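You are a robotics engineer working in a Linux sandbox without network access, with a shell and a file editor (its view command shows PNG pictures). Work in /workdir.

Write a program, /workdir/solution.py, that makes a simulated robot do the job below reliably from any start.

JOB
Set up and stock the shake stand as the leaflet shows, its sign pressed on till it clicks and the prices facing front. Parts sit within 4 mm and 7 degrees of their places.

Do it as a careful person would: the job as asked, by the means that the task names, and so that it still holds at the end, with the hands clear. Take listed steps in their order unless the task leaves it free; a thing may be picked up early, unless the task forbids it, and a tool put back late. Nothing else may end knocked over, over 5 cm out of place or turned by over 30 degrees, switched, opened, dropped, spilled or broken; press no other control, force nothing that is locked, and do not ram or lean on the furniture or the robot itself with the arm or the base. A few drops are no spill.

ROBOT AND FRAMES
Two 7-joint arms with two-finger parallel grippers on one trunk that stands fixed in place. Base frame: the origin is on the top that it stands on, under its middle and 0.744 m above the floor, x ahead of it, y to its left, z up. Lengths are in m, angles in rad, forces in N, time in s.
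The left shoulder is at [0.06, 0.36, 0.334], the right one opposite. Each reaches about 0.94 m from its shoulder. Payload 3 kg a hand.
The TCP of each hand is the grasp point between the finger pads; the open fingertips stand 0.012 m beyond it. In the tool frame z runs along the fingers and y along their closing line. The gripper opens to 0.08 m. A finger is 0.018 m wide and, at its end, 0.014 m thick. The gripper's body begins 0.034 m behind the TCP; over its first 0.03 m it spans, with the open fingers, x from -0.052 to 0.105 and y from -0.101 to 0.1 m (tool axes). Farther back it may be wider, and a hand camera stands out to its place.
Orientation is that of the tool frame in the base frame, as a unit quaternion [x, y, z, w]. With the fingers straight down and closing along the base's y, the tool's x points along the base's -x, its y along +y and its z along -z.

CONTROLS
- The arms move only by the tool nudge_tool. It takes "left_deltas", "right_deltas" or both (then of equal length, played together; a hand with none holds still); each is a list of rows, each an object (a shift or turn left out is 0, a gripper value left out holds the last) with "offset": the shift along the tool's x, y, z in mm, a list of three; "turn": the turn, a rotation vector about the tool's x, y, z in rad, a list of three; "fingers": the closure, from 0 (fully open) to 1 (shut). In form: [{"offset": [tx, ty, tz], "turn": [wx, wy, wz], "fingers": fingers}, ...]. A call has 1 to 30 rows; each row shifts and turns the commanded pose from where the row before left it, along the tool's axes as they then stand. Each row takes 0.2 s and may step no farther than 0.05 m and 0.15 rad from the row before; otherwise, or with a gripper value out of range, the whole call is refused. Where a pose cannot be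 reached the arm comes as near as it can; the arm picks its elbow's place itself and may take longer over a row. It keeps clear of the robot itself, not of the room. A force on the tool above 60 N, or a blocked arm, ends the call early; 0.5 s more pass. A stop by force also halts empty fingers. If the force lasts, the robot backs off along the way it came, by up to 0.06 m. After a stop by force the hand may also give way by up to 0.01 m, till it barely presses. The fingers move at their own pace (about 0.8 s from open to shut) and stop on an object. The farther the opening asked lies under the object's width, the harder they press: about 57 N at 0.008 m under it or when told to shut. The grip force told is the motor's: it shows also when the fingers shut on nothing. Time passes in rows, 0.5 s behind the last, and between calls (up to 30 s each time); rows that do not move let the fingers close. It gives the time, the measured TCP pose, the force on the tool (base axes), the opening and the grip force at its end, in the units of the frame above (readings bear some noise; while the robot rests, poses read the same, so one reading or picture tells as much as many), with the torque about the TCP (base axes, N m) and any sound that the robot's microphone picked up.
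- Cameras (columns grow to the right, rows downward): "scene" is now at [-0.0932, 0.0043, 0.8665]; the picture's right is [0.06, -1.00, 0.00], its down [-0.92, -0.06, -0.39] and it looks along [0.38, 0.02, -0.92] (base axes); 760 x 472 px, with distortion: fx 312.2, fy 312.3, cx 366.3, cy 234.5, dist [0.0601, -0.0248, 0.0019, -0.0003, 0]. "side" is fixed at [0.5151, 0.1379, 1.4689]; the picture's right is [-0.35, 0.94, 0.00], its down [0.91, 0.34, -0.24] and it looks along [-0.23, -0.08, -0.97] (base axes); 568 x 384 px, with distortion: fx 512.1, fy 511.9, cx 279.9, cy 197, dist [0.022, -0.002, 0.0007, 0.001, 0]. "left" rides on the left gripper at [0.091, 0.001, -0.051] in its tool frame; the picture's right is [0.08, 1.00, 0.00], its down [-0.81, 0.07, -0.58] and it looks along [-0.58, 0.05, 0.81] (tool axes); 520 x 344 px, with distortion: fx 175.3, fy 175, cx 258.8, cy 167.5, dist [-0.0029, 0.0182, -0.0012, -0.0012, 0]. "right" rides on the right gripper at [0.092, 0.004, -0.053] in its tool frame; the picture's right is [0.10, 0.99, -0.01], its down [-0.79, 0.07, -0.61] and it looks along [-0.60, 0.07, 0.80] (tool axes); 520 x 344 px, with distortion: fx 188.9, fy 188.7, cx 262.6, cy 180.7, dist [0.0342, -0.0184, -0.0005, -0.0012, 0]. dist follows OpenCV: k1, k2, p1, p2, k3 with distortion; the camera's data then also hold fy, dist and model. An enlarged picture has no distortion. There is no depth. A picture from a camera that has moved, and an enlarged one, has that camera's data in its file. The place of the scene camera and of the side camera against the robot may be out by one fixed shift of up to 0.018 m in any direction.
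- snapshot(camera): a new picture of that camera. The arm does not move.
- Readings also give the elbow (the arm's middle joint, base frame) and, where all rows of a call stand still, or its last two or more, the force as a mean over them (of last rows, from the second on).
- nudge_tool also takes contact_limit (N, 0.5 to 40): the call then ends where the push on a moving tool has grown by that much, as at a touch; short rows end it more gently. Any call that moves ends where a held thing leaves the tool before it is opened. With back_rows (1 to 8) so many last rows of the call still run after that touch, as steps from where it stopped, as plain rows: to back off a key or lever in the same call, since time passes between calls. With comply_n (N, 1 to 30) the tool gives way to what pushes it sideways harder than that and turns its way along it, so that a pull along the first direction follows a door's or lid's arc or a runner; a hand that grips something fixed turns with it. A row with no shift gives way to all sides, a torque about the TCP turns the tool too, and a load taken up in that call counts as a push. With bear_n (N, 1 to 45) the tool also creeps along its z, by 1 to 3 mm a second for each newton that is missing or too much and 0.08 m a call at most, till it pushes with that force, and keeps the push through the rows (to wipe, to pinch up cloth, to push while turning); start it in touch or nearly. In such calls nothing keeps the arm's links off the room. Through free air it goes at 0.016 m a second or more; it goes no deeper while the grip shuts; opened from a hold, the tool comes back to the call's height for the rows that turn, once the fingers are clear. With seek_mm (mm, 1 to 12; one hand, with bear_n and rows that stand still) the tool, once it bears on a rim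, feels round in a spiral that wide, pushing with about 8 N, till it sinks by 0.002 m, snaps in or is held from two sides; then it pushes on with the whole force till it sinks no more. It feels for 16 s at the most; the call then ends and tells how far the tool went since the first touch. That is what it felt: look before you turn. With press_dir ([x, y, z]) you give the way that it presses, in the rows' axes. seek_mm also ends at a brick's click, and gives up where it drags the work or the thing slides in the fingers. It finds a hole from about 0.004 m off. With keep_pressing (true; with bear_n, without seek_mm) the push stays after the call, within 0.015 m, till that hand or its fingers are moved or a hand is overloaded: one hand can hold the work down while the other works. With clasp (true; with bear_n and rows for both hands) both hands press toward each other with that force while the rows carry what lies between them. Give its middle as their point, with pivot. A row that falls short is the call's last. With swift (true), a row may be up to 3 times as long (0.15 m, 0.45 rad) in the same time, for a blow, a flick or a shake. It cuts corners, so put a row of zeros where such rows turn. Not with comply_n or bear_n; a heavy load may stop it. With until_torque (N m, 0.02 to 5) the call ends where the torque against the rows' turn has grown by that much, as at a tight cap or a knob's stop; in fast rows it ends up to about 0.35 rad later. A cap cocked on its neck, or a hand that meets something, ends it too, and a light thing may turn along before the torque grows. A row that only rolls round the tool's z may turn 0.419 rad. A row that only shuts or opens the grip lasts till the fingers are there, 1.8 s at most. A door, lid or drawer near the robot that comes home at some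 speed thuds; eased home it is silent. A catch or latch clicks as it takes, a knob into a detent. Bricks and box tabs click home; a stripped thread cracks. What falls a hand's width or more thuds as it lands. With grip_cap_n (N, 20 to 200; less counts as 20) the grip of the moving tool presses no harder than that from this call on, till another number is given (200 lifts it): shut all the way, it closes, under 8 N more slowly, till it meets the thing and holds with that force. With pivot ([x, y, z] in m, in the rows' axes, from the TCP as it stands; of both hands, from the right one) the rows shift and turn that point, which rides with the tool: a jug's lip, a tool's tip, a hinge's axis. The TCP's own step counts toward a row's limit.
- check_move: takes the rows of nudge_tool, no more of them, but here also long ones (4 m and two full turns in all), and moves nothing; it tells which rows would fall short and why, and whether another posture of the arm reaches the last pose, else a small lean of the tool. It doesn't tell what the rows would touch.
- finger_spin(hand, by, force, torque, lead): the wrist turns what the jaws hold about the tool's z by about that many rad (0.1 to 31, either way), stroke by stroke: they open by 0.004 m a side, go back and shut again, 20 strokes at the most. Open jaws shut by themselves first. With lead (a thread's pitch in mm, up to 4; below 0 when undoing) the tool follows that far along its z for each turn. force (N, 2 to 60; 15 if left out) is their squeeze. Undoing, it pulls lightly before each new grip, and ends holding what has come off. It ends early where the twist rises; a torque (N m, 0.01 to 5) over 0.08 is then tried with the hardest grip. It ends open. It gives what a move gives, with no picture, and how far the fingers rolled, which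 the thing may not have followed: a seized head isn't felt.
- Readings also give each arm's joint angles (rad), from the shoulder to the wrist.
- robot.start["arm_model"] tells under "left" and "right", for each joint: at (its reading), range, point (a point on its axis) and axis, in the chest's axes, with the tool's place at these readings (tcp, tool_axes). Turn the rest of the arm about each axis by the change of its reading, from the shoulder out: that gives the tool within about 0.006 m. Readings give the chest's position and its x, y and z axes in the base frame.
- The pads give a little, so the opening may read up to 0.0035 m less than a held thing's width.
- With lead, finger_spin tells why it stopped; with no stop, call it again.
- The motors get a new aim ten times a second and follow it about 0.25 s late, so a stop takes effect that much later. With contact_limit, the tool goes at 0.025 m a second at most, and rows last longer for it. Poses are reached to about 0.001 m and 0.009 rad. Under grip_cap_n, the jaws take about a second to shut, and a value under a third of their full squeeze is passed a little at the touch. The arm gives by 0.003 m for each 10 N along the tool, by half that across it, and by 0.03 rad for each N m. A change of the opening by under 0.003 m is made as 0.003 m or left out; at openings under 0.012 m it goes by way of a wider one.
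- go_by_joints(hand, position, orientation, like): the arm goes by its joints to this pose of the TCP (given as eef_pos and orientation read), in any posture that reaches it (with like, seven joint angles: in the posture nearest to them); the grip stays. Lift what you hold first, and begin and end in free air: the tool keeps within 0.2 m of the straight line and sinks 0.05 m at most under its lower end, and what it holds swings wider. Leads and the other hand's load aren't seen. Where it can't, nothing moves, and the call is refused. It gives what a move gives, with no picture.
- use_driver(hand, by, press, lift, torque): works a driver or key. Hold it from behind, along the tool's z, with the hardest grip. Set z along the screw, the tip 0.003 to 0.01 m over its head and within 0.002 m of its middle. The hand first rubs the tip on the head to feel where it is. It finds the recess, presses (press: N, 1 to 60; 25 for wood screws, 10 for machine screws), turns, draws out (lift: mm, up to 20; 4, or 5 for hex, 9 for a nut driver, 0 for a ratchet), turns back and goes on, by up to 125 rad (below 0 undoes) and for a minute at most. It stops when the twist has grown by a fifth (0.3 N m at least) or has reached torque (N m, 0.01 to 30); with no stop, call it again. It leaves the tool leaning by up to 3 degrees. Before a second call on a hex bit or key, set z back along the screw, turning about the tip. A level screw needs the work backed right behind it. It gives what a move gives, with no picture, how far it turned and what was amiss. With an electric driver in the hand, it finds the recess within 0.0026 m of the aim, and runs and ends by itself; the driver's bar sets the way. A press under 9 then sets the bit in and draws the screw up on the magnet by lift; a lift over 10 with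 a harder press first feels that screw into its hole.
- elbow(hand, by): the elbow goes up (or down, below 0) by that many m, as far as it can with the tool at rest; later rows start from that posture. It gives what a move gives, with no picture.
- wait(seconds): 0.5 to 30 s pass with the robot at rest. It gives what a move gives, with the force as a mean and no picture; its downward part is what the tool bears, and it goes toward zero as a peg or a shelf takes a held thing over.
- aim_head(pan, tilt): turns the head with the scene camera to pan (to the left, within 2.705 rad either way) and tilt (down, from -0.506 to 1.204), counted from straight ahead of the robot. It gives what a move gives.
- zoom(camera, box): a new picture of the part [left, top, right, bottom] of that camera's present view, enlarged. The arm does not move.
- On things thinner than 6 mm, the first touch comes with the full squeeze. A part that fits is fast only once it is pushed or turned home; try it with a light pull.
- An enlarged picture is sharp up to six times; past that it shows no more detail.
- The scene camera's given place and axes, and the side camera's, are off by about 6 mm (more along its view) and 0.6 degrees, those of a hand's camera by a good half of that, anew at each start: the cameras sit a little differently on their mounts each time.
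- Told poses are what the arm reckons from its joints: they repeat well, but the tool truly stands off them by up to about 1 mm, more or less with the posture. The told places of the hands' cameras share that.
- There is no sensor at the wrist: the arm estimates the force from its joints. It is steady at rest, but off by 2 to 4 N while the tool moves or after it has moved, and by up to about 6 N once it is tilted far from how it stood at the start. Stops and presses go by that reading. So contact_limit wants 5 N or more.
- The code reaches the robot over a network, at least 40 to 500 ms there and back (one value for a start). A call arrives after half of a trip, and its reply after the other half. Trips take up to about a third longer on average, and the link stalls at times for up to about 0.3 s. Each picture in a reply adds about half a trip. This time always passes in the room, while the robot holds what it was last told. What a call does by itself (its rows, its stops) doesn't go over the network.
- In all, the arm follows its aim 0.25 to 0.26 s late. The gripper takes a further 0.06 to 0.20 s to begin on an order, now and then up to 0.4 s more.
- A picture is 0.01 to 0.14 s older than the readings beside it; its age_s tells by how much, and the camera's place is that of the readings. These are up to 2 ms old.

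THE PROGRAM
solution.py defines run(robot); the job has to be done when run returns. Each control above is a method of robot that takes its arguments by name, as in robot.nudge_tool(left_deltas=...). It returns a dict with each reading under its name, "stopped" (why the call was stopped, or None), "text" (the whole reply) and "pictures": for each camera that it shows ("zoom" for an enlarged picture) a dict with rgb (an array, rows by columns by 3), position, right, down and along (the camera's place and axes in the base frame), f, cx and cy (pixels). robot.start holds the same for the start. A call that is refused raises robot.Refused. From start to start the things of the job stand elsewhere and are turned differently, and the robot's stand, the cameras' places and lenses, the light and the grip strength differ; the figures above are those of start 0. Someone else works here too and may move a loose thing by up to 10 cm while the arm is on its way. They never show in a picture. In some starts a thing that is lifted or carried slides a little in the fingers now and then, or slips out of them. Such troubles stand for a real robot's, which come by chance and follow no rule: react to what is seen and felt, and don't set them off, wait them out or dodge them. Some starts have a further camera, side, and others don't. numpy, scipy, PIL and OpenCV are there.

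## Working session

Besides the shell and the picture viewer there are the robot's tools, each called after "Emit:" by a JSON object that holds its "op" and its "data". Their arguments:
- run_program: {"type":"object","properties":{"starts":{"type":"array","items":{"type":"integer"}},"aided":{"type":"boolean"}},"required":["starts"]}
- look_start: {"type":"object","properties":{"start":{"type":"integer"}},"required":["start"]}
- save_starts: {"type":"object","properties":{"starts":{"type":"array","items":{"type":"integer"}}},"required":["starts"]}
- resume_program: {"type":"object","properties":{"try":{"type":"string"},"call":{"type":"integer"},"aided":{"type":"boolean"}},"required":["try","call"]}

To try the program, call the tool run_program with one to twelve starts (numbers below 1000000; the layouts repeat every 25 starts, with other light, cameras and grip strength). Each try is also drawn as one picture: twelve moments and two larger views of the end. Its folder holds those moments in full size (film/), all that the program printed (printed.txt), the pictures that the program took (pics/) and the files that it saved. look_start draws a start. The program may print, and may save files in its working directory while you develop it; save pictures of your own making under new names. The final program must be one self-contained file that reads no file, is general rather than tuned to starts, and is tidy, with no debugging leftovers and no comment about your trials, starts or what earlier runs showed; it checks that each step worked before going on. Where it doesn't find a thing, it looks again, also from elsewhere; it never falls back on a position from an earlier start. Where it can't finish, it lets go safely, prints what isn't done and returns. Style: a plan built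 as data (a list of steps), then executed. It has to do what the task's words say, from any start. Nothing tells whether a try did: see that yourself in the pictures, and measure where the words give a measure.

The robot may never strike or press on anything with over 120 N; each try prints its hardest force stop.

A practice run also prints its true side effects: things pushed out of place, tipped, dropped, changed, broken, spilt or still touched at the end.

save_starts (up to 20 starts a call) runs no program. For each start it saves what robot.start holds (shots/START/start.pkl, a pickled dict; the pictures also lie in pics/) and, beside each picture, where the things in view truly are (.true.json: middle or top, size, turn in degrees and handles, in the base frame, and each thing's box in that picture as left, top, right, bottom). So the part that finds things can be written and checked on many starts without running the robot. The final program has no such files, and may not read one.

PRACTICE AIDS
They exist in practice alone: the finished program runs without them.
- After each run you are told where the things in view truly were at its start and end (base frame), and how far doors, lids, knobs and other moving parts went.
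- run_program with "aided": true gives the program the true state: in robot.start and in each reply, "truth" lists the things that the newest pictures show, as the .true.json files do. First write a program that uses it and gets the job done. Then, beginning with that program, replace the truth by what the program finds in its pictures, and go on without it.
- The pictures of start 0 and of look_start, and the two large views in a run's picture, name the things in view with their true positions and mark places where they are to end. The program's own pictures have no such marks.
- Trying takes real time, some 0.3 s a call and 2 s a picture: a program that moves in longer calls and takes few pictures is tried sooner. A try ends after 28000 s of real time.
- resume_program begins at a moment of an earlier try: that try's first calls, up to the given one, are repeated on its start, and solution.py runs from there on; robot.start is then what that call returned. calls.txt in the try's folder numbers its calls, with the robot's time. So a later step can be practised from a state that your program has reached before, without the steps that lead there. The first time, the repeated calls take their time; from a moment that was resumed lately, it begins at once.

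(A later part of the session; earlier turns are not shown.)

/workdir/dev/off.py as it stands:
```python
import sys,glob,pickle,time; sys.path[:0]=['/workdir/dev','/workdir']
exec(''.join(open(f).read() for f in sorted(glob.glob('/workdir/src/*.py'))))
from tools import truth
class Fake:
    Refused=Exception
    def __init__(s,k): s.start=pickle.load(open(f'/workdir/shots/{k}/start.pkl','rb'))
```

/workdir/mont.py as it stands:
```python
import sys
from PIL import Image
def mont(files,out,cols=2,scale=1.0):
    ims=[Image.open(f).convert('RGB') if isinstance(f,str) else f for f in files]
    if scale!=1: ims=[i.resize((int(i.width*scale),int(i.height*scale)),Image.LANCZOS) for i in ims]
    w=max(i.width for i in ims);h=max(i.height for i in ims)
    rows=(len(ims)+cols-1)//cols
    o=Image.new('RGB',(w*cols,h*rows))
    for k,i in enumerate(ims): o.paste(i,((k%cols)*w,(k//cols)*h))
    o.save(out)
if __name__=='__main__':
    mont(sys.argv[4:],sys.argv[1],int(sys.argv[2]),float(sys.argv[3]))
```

```bash
cd /workdir; cat src/10_geometry.py; cat dev/hooks.py dev/x2.py dev/sim.py; cat dev/t38.py
```

```text
import itertools
from contextlib import suppress
from copy import copy, deepcopy
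from dataclasses import dataclass, field, replace
from functools import cache, cached_property

import cv2
import numpy as np
from numpy.linalg import inv as inverse
from scipy import ndimage
from scipy.optimize import linear_sum_assignment
from scipy.spatial.transform import Rotation

MM = 0.001
UP = np.array([0.0, 0.0, 1.0])
HANDS = ("left", "right")


class Trouble(Exception):
    """A step did not work out; the message says why."""


class Missing(Trouble):
    """A thing is not where it was last seen."""


class NoWay(Trouble):
    """An arm cannot get to where it is wanted."""


# ---------------------------------------------------------------------------
# Poses (4 x 4 matrices)
# ---------------------------------------------------------------------------

def shift(x=0.0, y=0.0, z=0.0):
    pose = np.eye(4)
    pose[:3, 3] = x, y, z
    return pose


def turn(x=0.0, y=0.0, z=0.0):
    pose = np.eye(4)
    pose[:3, :3] = cv2.Rodrigues(np.array([x, y, z], float))[0]
    return pose


def apply(pose, points):
    return np.asarray(points, float) @ pose[:3, :3].T + pose[:3, 3]


def carried_points(poses, points):
    """The points as each of many poses carries them."""
    return points @ np.swapaxes(poses[:, :3, :3], 1, 2) + poses[:, None, :3, 3]


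def rotation_vector(pose):
    return Rotation.from_matrix(pose[:3, :3]).as_rotvec()


def small_motion(values):
    """The pose of a shift (first three values) and a rotation vector."""
    return shift(*values[:3]) @ turn(*values[3:6])


def yaw_of(pose):
    return float(np.arctan2(pose[1, 0], pose[0, 0]))


def gap_between(a, b):
    """Distance and angle from pose a to pose b."""
    step = inverse(a) @ b
    return np.linalg.norm(step[:3, 3]), np.linalg.norm(rotation_vector(step))


def blend(a, b, share):
    pose = a @ turn(*(rotation_vector(inverse(a) @ b) * share))
    pose[:3, 3] = a[:3, 3] + (b[:3, 3] - a[:3, 3]) * share
    return pose


def unit(vector):
    vector = np.asarray(vector, float)
    return vector / np.maximum(np.linalg.norm(vector, axis=-1, keepdims=True), 1e-12)


FINGERS_DOWN = turn(y=np.pi)


import pickle,time,traceback
KIND={'stand base':'base','punched back panel':'panel','header sign':'sign','lane divider':'divider','price ticket':'ticket','shake bottle':'bottle','slotted block':'rack'}
TRUTHF=open('truth.txt','w');SWINGS=open('swings.txt','w');LOGF=open('log.txt','w');DEV={'n':0,'t':0,'truth':[],'t0':time.time()}
def log(*a): print('[%d|%.0f|%.0f]'%(DEV.get('calls',0),DEV['t'],time.time()-DEV['t0']),*a,file=LOGF,flush=True)
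def rnd(a,k=1): return np.round(np.asarray(a,float),k).tolist()
_call=Rig.call
def call(self,control,**k):
    DEV['calls']=DEV.get('calls',0)+1
    if control=='go_by_joints': q0=self.joints(k['hand'])
    try: r=_call(self,control,**k)
    except Trouble as e:
        log('   REFUSED',e,*((k['hand'],q0.tolist(),rnd(k['like'],3)) if control=='go_by_joints' else ()));raise
    if control=='go_by_joints':
        print(k['hand'],q0.tolist(),rnd(k['like'],3),round(r['t']-DEV['t'],1),file=SWINGS,flush=True)
        if np.abs(self.joints(k['hand'])-k['like']).max()>0.12: log('   ODD POSTURE',k['hand'],q0.tolist(),rnd(k['like'],3),self.joints(k['hand']).tolist())
    DEV['t']=r.get('t',DEV['t'])
    if control in('zoom','snapshot'):
        DEV['truth']=r.get('truth') or []
        for t in DEV['truth']:
            if 'size' in t:
                L=DEV.setdefault('seen',{}).setdefault(t['name'],[])
                if not any(np.linalg.norm(np.subtract(c,t['centre']))<0.004 for c in L): L.append(t['centre']);print(DEV['calls'],round(DEV['t']),t['name'],t['centre'],t['yaw'],t['tilt'],file=TRUTHF,flush=True)
    if control=='nudge_tool' and ('near' in r['text'] or 'short' in r['text']): log('   ?',[l[:200] for l in r['text'].split(chr(10)) if 'short' in l or 'near' in l])
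    if r.get('stopped') or r.get('heard'): log('   !',control,(r.get('stopped') or '')[:200].replace('the force on the tool changed by as much as was asked','touch').split('; the commanded')[0],r.get('heard'))
    return r
Rig.call=call
_picture=Scene.picture
def picture(self,camera,*a,**k):
    v=_picture(self,camera,*a,**k);DEV['n']+=1;v.n=DEV['n']
    d={k:x for k,x in v.__dict__.items() if k not in('image','covers')};d['covers']=[s.__dict__ for s in v.covers];self.solids()
    pickle.dump(dict(view=d,truth=DEV['truth'],scale=self.scale,table=self.table,things=[{k:x for k,x in t.__dict__.items() if k in('kind','pose','flavour')} for t in self.things],state={k:v for k,v in self.rig.readings.items() if k not in('pictures','arm_model','truth')}),open('p%03d.pkl'%v.n,'wb'))
    return v
Scene.picture=picture
def true_error(thing,scale):
    c=[t for t in DEV['truth'] if KIND.get(t['name'])==thing.kind and 'size' in t]
    if not c: return ''
    M=thing.pose@shift(z=thing.shape.height*scale*MM/2)
    t=min(c,key=lambda t:np.linalg.norm(t['centre']-M[:3,3]))
    return 'TRUE %s yaw %.1f tilt %s'%(rnd(apply(inverse(M),t['centre'])/MM),(t['yaw']-np.degrees(yaw_of(M))+45)%90-45,t['tilt'])
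_fit=fit
def fit(*a,**k):
    DEV['fit']=_fit(*a,**k);return DEV['fit']
_measure=Scene.measure
def measure(self,thing,views,*a,**k):
    self.solids();old=thing.pose;ok=_measure(self,thing,views,*a,**k);d=inverse(old)@DEV['fit'].pose
    log('  measure',thing.kind,[v.n for v in views],ok,'%.2f/%.2f'%(DEV['fit'].share,DEV['fit'].firmness),'moved',rnd(d[:3,3]/MM),rnd(np.degrees(rotation_vector(d))),true_error(thing,self.scale))
    return ok
Scene.measure=measure

def wrap(owner,name,before=None,after=None):
    f=getattr(owner,name) if isinstance(owner,type) else owner[name]
    def g(*a,**k):
        if before: log(name,*before(*a,**k))
        r=f(*a,**k)
        if after: log(name,'->',*after(r,*a,**k))
        return r
    setattr(owner,name,g) if isinstance(owner,type) else owner.__setitem__(name,g)
_print=print
def print(*a,**k):
    _print(*a,**k)
    if 'file' not in k: log('PRINT',*a)
def P(p): return rnd(p[:3,3]/MM,0),round(np.degrees(yaw_of(p)))
class Pick(pickle.Pickler):
    def persistent_id(s,o):
        if isinstance(o,type) and o.__name__ in globals() and globals()[o.__name__] is o and o.__module__==Job.__module__: return o.__name__
        if isinstance(o,Rig): return 'RIG'
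def verdict(robot):
    sc=DEV['job'].scene;T=robot.snapshot(camera='scene').get('truth');out=[];worst=0
    if not T: return
    for seat in stand_seats():
        t=Thing(seat.kind,np.eye(4));seat.settle(sc,t);M=t.spot.ideal@shift(z=t.shape.height*sc.scale*MM/2)
        c=min([x for x in T if KIND.get(x['name'])==seat.kind and 'size' in x] or [dict(centre=[9,9,9],yaw=0,tilt=0)],key=lambda x:np.linalg.norm(x['centre']-M[:3,3]))
        d=apply(inverse(M),c['centre'])/MM;n=360/t.shape.turns;a=0 if seat.kind=='bottle' else (c['yaw']-np.degrees(yaw_of(M))+n/2)%n-n/2
        if seat.kind=='divider': a=(a+45)%90-45
        worst=max(worst,np.linalg.norm(d))
        if np.linalg.norm(d)>2.8 or abs(a)>4 or c['tilt']>4: out.append('%s %s %.0f %s'%(seat.name,rnd(d,1),a,c['tilt']))
    print('VERDICT worst %.1f'%worst,*out[:3])
def save_state(j,s):
    DEV['job']=j
    v=j.survey.views;j.survey.views=[]
    try: Pick(open('state%04d.pkl'%DEV.get('calls',0),'wb')).dump((s.title,j))
    finally: j.survey.views=v
    return ['=====',s.title]
def load_state(robot,path):
    rig=Rig(robot)
    class U(pickle.Unpickler):
        def persistent_load(s,n): return rig if n=='RIG' else globals()[n]
    return U(open(path,'rb')).load()
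wrap(globals(),'carry_out',save_state)
wrap(globals(),'hunt',None,lambda r,v,kind,*a:[kind,[('%.2f'%c,*P(p)[0][:2]) for c,p,s in r[:8]]])
wrap(globals(),'next_move',None,lambda m,sc,parts,spot:[m.hand,m.part.kind,m.part.flavour,'cost %.2f grip %.2f'%(m.cost,m.grip.cost),'direct' if m.spot is spot else ('VIA',P(m.spot.pose))])
wrap(Survey,'fit_support',None,lambda f,s,v,*a:[v.n,'%.2f'%f.share,P(f.pose),'%.3f'%f.scale])
wrap(Survey,'read_ticket',None,lambda r,s,t,v:[r,round(np.degrees(yaw_of(t.pose))),[x['yaw'] for x in DEV['truth'] if x['name']=='price ticket' and 'size' in x and np.hypot(*(x['centre']-t.pose[:3,3])[:2])<0.02]])
wrap(globals(),'route_to_better_place',None,lambda r,sc,seats:[P(sc.the('base').pose),'ROUTE'*(len(r)>1),rnd(r[1:,:2]/MM,0)])
wrap(Handler,'drag',lambda s,m:['DRAG',m.hand,m.part.kind,P(m.part.stack[0].pose),P(m.spot.pose),rnd(m.grip.pose[:3,3]/MM,0),'%.1f'%m.cost])
wrap(Survey,'locate',None,lambda r,s,t,p:['LOCATE',t.kind,r,P(t.pose)])
wrap(Handler,'shove',lambda s,m:['SHOVE',m.part.kind])
wrap(Job,'sits',None,lambda r,j,seat,v:[r,rnd(np.multiply(miss_of(j.scene,seat.parts(j.scene)[0]),(1000,57.3))) if seat.parts(j.scene)[0].seat else '-'])
wrap(Survey,'calibrate',None,lambda r,s:[s.scene.scale,s.scene.table,{h:(rnd(m[:3,3]/MM),rnd(rotation_vector(m)*1000)) for h,m in s.scene.mounts.items()}])
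wrap(Survey,'read_leaflet',None,lambda r,s:['%.2f'%DEV['fit'].share,rnd(np.exp(s.lane_colours),0),list(s.scene.stock.values())])
wrap(Survey,'name_flavours',None,lambda r,s,parts,c,f:[(p.flavour,P(p.pose),rnd(x,2)) for p,x in zip(parts,c)])
wrap(Handler,'sink',None,lambda r,s,h,mouth,tool,b:[r,'left',rnd((s.rig.pose(h)-tool)[:3,3]@s.scene.the('base').pose[:3,:3]/MM),'open',s.rig.opening(h),'F',s.rig.readings[h+'_contact_force']])
wrap(Handler,'grasp',None,lambda r,s,m:[s.rig.opening(m.hand),'%.4f'%m.grip.width,s.rig.readings[m.hand+'_grip_force']])
wrap(Handler,'shift_to',None,lambda r,s,h,sp:[s.rig.readings[h+'_contact_force'],s.rig.readings[h+'_moment'],rnd((s.rig.pose(h)@inverse(s.scene.held[h][1].pose)-sp.ideal)[:3,3]/MM)])
wrap(Handler,'measure_hold',lambda s,h:['HOLD'])
_run=run
def run(robot):
    try:
        if 'RESUME' in globals():
            title,job=load_state(robot,RESUME);plan=make_plan();plan=plan[[s.title for s in plan].index(title):]
            globals()['make_plan']=lambda:plan;Job.__init__=lambda s,r:s.__dict__.update(job.__dict__)
        _run(robot);verdict(robot)
    except Exception: log('CRASH',traceback.format_exc())
def run(robot):
    job,plan=Job(robot),make_plan();sc,rig=job.scene,job.rig
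    rng=np.random.default_rng(int(robot.start['pictures']['left']['rgb'].sum()))
    for step in plan[:9]: carry_out(job,step)
    def drop(part):
        try:
            m=best_move(sc,part,as_it_stands(part),as_it_stands(part))
            job.handler.take(m);h=m.hand;d=rng.normal(size=2)*rng.choice([0.008,0.03,0.05])
            to=shift(*d,rng.uniform(0,0.06))@rig.pose(h)@turn(*rng.normal(size=3)*[.12,.12,.3])
            if part.kind=='bottle': rig.call('wait',seconds=1);print('F',rig.force(h))
            if sc.space(h).hand_gap(to)[0]>0.01: rig.glide(h,to)
            sc.follow_hands();rig.set_opening(h,0.08);del sc.held[h];at=part.pose[:3,3]*[1,1,0];sc.things.remove(part)
            sc.unexplored=[box((-150,150),(-150,150),(0,130)).placed(shift(*at))];rig.glide(h,shift(z=0.05)@rig.pose(h))
            pts=at+grid([-.15,0,.15],[-.15,0,.15],[0.02]);ns=[]
            for az in ((0,-30,30),(120,90,150),(-120,-90,-150)):
                with suppress(NoWay): ns.append(sc.look_at(pts,directions(az,(55,68)),0.33,sc.solids(),0).n)
            sc.unexplored=[];T=[t for t in DEV['truth'] if KIND.get(t['name'])==part.kind and 'size' in t]
            log('DROPPED',repr(dict(kind=part.kind,flavour=part.flavour,at=rnd(at,3),views=ns,truth=[(t['centre'],t['yaw'],t['tilt']) for t in T])))
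        except Exception as e: log('FAILED',part.kind,traceback.format_exc()[-300:]);sc.held.clear()
    r=rng.random()
    if r<0.5: drop(sc.the('sign'))
    else: carry_out(job,plan[9])
    for part in sc.every('divider')+sc.every('ticket')+sc.every('bottle')[:3]: drop(part)
exec(open('/workdir/dev/ld.py').read());exec(open('/workdir/dev/layouts.py').read().split('def things_of')[0])
def job_of(l,k=0):
    f=Fake(k);f.snapshot=lambda camera:f.start
    job=Job(f);sc=job.scene;sc.scale=s=l['s'];sc.table=l['z'];sc.unexplored=[]
    for h in HANDS: job.rig.readings[h+'_joint angles']=PARKED
    L=l['leaflet'];ls=L['size'][0]/0.42;LP=shift(*L['centre'][:2],l['z'])@turn(z=np.radians(L['yaw']))
    sc.furniture=[WALL.placed(shift(*LP[:3,3])@shift(0.118)@turn(z=[-.055,0,.03,-.045,.02,0,-.03,.075,.1,0,.075,.08][k%25] if k%25<12 else 0)),SHAPES['leaflet'].solids[0].placed(LP,ls).grown(5*MM)]
    rack=Thing('rack',l['rack']);sc.things=[Thing('base',l['base']),rack]
    for kind,x,y,a in RACK_SLOTS:
        sp=sc.spot(rack,(x,y,RACK_FLOOR),turn(z=np.radians(a)),OUT_OF_RACK);sc.things.append(Thing(kind,sp.pose,sp))
    rng=np.random.default_rng(k)
    for t,fl,fv in zip(sc.every('ticket'),l['flips'],rng.permutation(3)):
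        t.flavour=fv
        if not fl: t.spot=replace(t.spot,offset=t.spot.offset@HALF_TURN);t.pose=t.spot.pose
    B=(list(l['bottles'])+[shift(0.3,-0.55-0.08*i,l['z']) for i in range(6)])[:6]
    sc.things+=[Thing('bottle',p,Spot(p),flavour=i%3) for i,p in enumerate(B)]
    sc.stock={(r,i):i for r in ROWS for i in range(3)}
    return job
def dry(job,kinds=None):
    sc=job.scene;out=[]
    for seat in stand_seats():
        spot=seat.spot(sc);parts=seat.parts(sc)
        txt=''
        try:
            while kinds is None or seat.kind in kinds:
                m=next_move(sc,parts,spot);parts=[m.part];txt+='%s%.1f'%(m.hand[0].upper(),m.cost)
                m.part.pose,m.part.spot=m.spot.pose,m.spot
                if m.spot is spot: break
        except NoWay: txt+='XXX'
        seat.settle(sc,parts[0])
        if txt: out.append(seat.kind[0]+':'+txt)
    return out
def P(p): return rnd(p[:2,3]/MM,0),round(np.degrees(yaw_of(p)))
def job_at(k):
    if k<12: return job_of(layout(k),k)
    run=max(int(os.path.basename(d)[:3]) for d in glob.glob('/workdir/runs/*_start%d'%k) if '034_' in d or '030_' in d)
    return ldstate(run,k,'see that the hands') or ldstate(run,k,'stand the back')
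import os
exec(open('/workdir/dev/drops.py').read())
import re
def rgb(L,a,b): g=L-(a-b)/3;return np.array([g+a,g,g-b])
PAINTS={'sign':[rgb(-.3,-.3,.75)],'divider':[rgb(.35,-.05,-.03)],'bottle':[rgb(.3,-.05,-.03)],'ticket':[]}
ims=[]
for run,k,kind,true in((34,19,'bottle',[0.173,-0.087,0.014]),(34,21,'divider',[0.239,-0.181,0.049]),(34,59,'sign',[0.479,0.382,-0.005]),(31,42,'bottle',None),(31,33,'ticket',None)):
    r=rundir(run,k);txt=open(r+'/log.txt').read();n=int(re.findall(r'measure %s \[(\d+)'%kind,txt.split('left the tool')[0])[-1])
    v0=ldv(r,n);part=min([t for t in v0.things if t.kind==kind],key=lambda t:np.linalg.norm(v0.project((t.pose@shift(z=.03))[:3,3])-v0.size/2))
    V=[v for v in (ldv(r,m) for m in range(n+1,n+8)) if v.lens.any()][:4];v=V[0];s=v.d['scale']
    things=[t for t in v.things if gap_between(t.pose,part.pose)[0]>0.005 or t.kind!=kind]
    L=eval([l for l in txt.split('\n') if 'name_flavours' in l][0].split('->')[1].replace(') (','),('));caps={f:np.array(c) for f,_,c in L}
    paints=PAINTS[kind]+([caps[part.flavour]] if part.flavour is not None else [])
    sol=lambda f:[x for t in things if f(t.kind) for x in t.solids(s)]
    sc=ldstate(run,k,'stand the back').scene
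    C=[Clues(x,paints,[[box((140,600),(-420,550),(-50,10))],sol(lambda k:k=='rack'),sol(lambda k:k=='base')],sol(lambda k:k not in('rack','base'))+sc.furniture) for x in V]
    R=hunt_fallen(C,SHAPES[kind],s,v.d['table'],part.pose[:3,3],0.6,4);h=SHAPES[kind].height*s*MM/2
    F=[fit_fallen(V,SHAPES[kind],p,s,sol(lambda k:True)) for a,p in R]
    print(k,kind,true,P(part.pose),['%.2f/%.2f/%.2f %s t%.0f'%(a,f.share,f.firmness,rnd((f.pose@shift(z=h))[:3,3],3),np.degrees(np.arccos(f.pose[2,2]))) for (a,p),f in zip(R,F)])
    j=np.argmin([np.linalg.norm(x.eye-F[0].pose[:3,3]) for x in V])
    ims+=[draw(V[j],[(SHAPES[kind],f.pose,s) for f in F],1)]
    if k==21: ims+=[Image.fromarray(np.uint8(128+127*C[j].paint))]
mont(ims,'/tmp/m.png',3)
```

```bash
cd /workdir; cp -r src /tmp/src_v26; cat src/77_room.py; grep -n "\.seat\b\|origin" src/*.py; cat dev/ed.py; grep -n "def ldstate" -A14 dev/ld.py; cat dev/drops.py
```

```text
# ---------------------------------------------------------------------------
# Making room, where the base stands too close to the robot or to the furniture
# ---------------------------------------------------------------------------

# What is asked of a place for the base: the highest cost of a move, and the room to spare at the furniture.
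EASY = 2.4, 0.015
BEARABLE = 3.2, 0.004


def seats_in_reach(scene, base_pose, seats, cost, spare):
    """Whether each part could be held in its seat at less than that cost, with the base at that pose."""
    scene = scene.imagined()
    scene.the("base").pose, scene.furniture = base_pose, [solid.grown(spare) for solid in scene.furniture]
    for seat in seats:
        seat.settle(scene, seat.parts(scene)[0])
    for seat in reversed(seats):
        (part,) = seat.parts(scene)
        if not within_reach(scene, part, seat.spot(scene), cost):
            return False
        scene.things.remove(part)
    return True


def can_build(scene, base_pose, seats):
    """Whether the parts could be brought to their seats, with the base at that pose. Tickets can always be handed on."""
    scene = scene.imagined()
    scene.the("base").pose = base_pose
    with suppress(NoWay):
        for seat in seats:
            if seat.kind != "ticket":
                seat.settle(scene, next_move(scene, seat.parts(scene), seat.spot(scene)).part)
        return True
    return False


class Slideway:
    """The room that a thing has to slide over the table with its load. From a tight place it may only move away."""

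    def __init__(self, scene, thing, step=0.03):
        load, self.step = [thing, *scene.resting_on(thing)], step
        self.others = Obstacles([*scene.furniture, *scene.solids(load), *trunk_solids(scene.rig.arms.values())])
        self.points = scene.points(thing)
        self.gap = self.others.distance(self.points).min()

    def is_free(self, start, end, count=8):
        offsets = np.linspace(start, end, count)
        need = np.minimum(self.gap - 0.002 + 0.15 * np.linalg.norm(offsets, axis=1), self.step * 2 / 3)
        return all(self.others.distance(self.points + offsets[:, None]).min(axis=1) > need)

    def routes(self):
        """For each place within reach, the offsets that lead there in the fewest straight steps."""
        steps, newest = self.step * np.arange(-8, 9), [np.zeros((1, 3))]
        ends = [end for end in grid(steps, steps, [0]) if end.any() and self.is_free(end, end, 1)]
        for _ in range(3):
            longer = [sorted((np.vstack([route, end]) for route in newest), key=length_of) for end in ends]
            found = [next((route for route in routes if self.is_free(*route[-2:])), None) for routes in longer]
            ends = [end for end, route in zip(ends, found) if route is None]
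            newest = [route for route in found if route is not None]
            yield from newest


def length_of(route):
    return np.linalg.norm(np.diff(route, axis=0), axis=1).sum()


def swept_room(scene, route):
    """The room that the base and the hand need for a drag along a route."""
    scene, solids = scene.imagined("bottle"), []
    base = scene.the("base")
    for step in np.diff(route, axis=0):
        move = best_drag(scene, base, step)
        solids += [solid.placed(pose) for pose in drag_poses(move) for solid in HAND_SOLIDS + CAMERA_SOLIDS]
        solids += [solid.placed(shift(*offset)).grown(0.02)
                   for offset in np.linspace(0, step, 7) for solid in base.solids(scene.scale)[:1]]
        base.pose = move.spot.pose
    return solids


def next_clearing(scene, solids):
    """A move that takes a bottle out of the room that the solids fill, if there is one in it."""
    bottles = [bottle for bottle in scene.every("bottle") if Obstacles(solids).distance(scene.points(bottle)).min() < 0.015]
    for bottle in bottles:
        for spot in resting_spots(scene, bottle, solids):
            if move := best_move(scene, bottle, as_it_stands(bottle), spot, 7):
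                return move
    if bottles:
        raise NoWay("no hand can take the bottles out of the base's way")
    return Move()


def leads_to_good_place(scene, route, seats, demand):
    goal, cleared = shift(*route[-1]) @ scene.the("base").pose, scene.imagined()
    if not seats_in_reach(scene, goal, seats, *demand):
        return False
    solids = swept_room(scene, route)
    while move := next_clearing(cleared, solids):
        move.part.pose, move.part.spot = move.spot.pose, move.spot
    return can_build(cleared, goal, seats)


def route_to_better_place(scene, seats):
    """The offsets by which to drag the base to where the stand is easy to build; none, if it will do where it is."""
    base = scene.the("base")
    if seats_in_reach(scene, base.pose, seats, *BEARABLE) and can_build(scene, base.pose, seats):
        return np.zeros((1, 3))
    bare = scene.imagined("bottle")
    bottles = np.array([(bottle.pose - base.pose)[:3, 3] for bottle in scene.every("bottle")])

    def effort(route):
        return length_of(route) + 0.05 * len(route) + 0.04 * np.sum(np.linalg.norm(bottles - route[-1], axis=1) < 0.17)

    for step, demand in ((0.03, EASY), (0.015, EASY), (0.03, BEARABLE), (0.015, BEARABLE)):
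        for route in sorted(Slideway(bare, bare.the("base"), step).routes(), key=effort):
            with suppress(NoWay):
                if leads_to_good_place(scene, route, seats, demand):
                    return route
    return np.zeros((1, 3))
src/30_solids.py:71:        ends, origin = self.local(points), self.local(eye)
src/30_solids.py:72:        ways = [end - o for end, o in zip(ends, origin)]
src/30_solids.py:77:            a, b = (-half[:, k] - origin[k]) / way, (half[:, k] - origin[k]) / way
src/30_solids.py:80:        nearest = -(origin[0] * ways[0] + origin[1] * ways[1]) / square
src/30_solids.py:81:        spread = nearest ** 2 - (origin[0] ** 2 + origin[1] ** 2 - half[:, 0] ** 2) / square
src/45_things.py:4:# The things of the job, in mm at their nominal size. Each has its origin in
src/45_things.py:125:    origin: Spot = None
src/75_stand.py:31:        return ([part for part in parts if part.seat == self.name]
src/75_stand.py:32:                or [part for part in parts if not part.seat and part.flavour == scene.stock.get(self.drawn)])
src/75_stand.py:37:        part.pose, part.seat = part.spot.pose, self.name
src/80_handling.py:48:        part.origin = part.spot if part.support else Spot(part.pose)
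src/80_handling.py:54:        move.part.seat = None
src/80_handling.py:121:                part.pose, part.spot = part.origin.pose, part.origin
src/80_handling.py:226:        self.set_down(hand, part.origin)
src/90_plan.py:78:            if parts[0].seat and (seat.kind == "sign" or all(np.less(miss_of(scene, parts[0]), SHOVABLE))):
src/90_plan.py:94:        if not part.seat:
def edit(p,*pairs):
    p=p if '/' in p else '/workdir/src/'+p;s=open(p).read()
    for a,b in pairs:
        assert s.count(a)==1,(p,a,s.count(a))
        s=s.replace(a,b)
    open(p,'w').write(s)
28:def ldstate(run,start,title):
29-    f=Fake(0);rig=Rig(f)
30-    for h in HANDS: rig.readings[h+'_joint angles']=PARKED
31-    class U(pickle.Unpickler):
32-        def persistent_load(s,n): return rig if n=='RIG' else globals()[n]
33-    for p in sorted(glob.glob(rundir(run,start)+'/state*.pkl')):
34-        t,j=U(open(p,'rb')).load()
35-        if title in t: return j
36-def P(p): return rnd(p[:2,3]/MM,0),round(np.degrees(yaw_of(p)))
37-def plan_view(sc,extra=(),k=600):
38-    im=np.full((int(0.85*k),int(1.4*k),3),255,np.uint8);px=lambda p:np.int32(np.c_[(0.75-p[:,1])*k,(0.75-p[:,0])*k])
39-    for S,c in((trunk_solids(sc.rig.arms.values()),(150,150,150)),(sc.furniture[1:],(0,150,0)),(sc.solids(),(0,0,200)),(extra,(255,0,0))):
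40-        for s in S:
41-            p=s.points();cv2.polylines(im,[cv2.convexHull(px(p[p[:,2]>-0.02]))],True,c,1,cv2.LINE_AA)
42-    return Image.fromarray(im)
exec(open('/workdir/dev/ld.py').read())
def drops(run=33):
    out=[]
    for r in sorted(glob.glob('/workdir/runs/%03d_*'%run)):
        for l in open(r+'/log.txt'):
            if 'DROPPED' in l: d=eval(l.split('DROPPED')[1]);d['run']=r;out.append(d)
    return out
def with_truth(D):
    seen={}
    for d in D:
        start=[np.array(eval('['+l.split('[')[1].split(']')[0]+']')) for l in open(d['run']+'/truth.txt') if int(l.split()[0])<30 and d['kind'] in l]
        old=seen.setdefault((d['run'],d['kind']),start)
        new=[t for t in d['truth'] if all(np.linalg.norm(t[0]-o)>0.004 for o in old)]
        d['new']=new;old+=[np.array(t[0]) for t in new]
        d['true']=min(new or d['truth'],key=lambda t:np.linalg.norm(np.subtract(t[0],d['at'])[:2])) if d['truth'] else None
    return D
```

```bash
cd /workdir; diff -r src /tmp/src_v26 && echo same; cat /tmp/t23.out | cut -c1-200
```

```text
same
20 ([527.0, 75.0], 96) -> [[-75.0, 15.0]] [([423.0, -84.0], [400.0, -160.0]), ('left', [-35.0, 67.0], np.float64(4.7))] 174s
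    p:R0.3 s:R0.5 d:L1.2 d:R1.2 b:L0.8 b:L0.8 b:L0.9 b:L0.4 b:L1.1 b:L1.6 t:L1.9 t:R2.3 t:R2.4
19 ([352.0, 153.0], -80) -> [] [] 41s
    p:L0.7 s:L0.7 d:L1.1 d:L1.4 b:R0.5 b:R0.8 b:L0.7 b:R0.9 b:L0.7 b:L0.9 t:L2.7 t:L1.3R3.7 t:L2.1
21 ([241.0, -214.0], 87) -> [] [] 52s
    p:L0.7 s:L2.4 d:L1.0 d:L0.8 b:R1.5 b:R1.8 b:R1.0 b:R1.4 b:R1.0 b:R1.1 t:R1.5 t:R1.5 t:L1.5
23 ([472.0, -32.0], -162) -> [] [] 42s
    p:R0.7 s:R0.5 d:R1.0 d:L1.8 b:L0.6 b:L1.4 b:L0.7 b:R0.5 b:R0.4 b:R0.5 t:R3.2 t:R1.7 t:R3.4
0 ([211.0, 8.0], 61) -> [] [] 61s
    p:R1.9 s:L1.7 d:R0.8 d:L1.4 b:L0.5 b:L0.8 b:L0.9 b:R5.7 b:L0.9 b:R1.5 t:L2.0 t:L2.2 t:L1.9
1 ([378.0, 145.0], -81) -> [] [] 76s
    p:L1.1 s:L0.8 d:R1.1 d:L1.2 b:R0.9 b:L1.0 b:L0.9 b:R0.6 b:R0.3 b:L3.7 t:L3.0 t:L7.5 t:L2.2
2 ([374.0, 146.0], -8) -> [] [] 51s
    p:L0.2 s:L0.2 d:L1.0 d:L1.2 b:R1.0 b:L0.9 b:L0.9 b:R1.6 b:L0.7 b:L0.3 t:L1.4 t:L1.3 t:L1.6
3 ([400.0, 125.0], 0) -> [[-30.0, -60.0]] [([221.0, -7.0], [160.0, 140.0]), ([314.0, -51.0], [260.0, -140.0]), ('left', [35.0, 68.0], np.float64(0.0))] 330s
    p:L1.0 s:L0.9 d:L0.6 d:R1.2 b:L0.9 b:L1.0 b:R0.8 b:L0.9 b:L0.9 b:L0.3 t:L1.8 t:L1.9 t:L1.5
5 ([392.0, -178.0], 106) -> [] [] 75s
```

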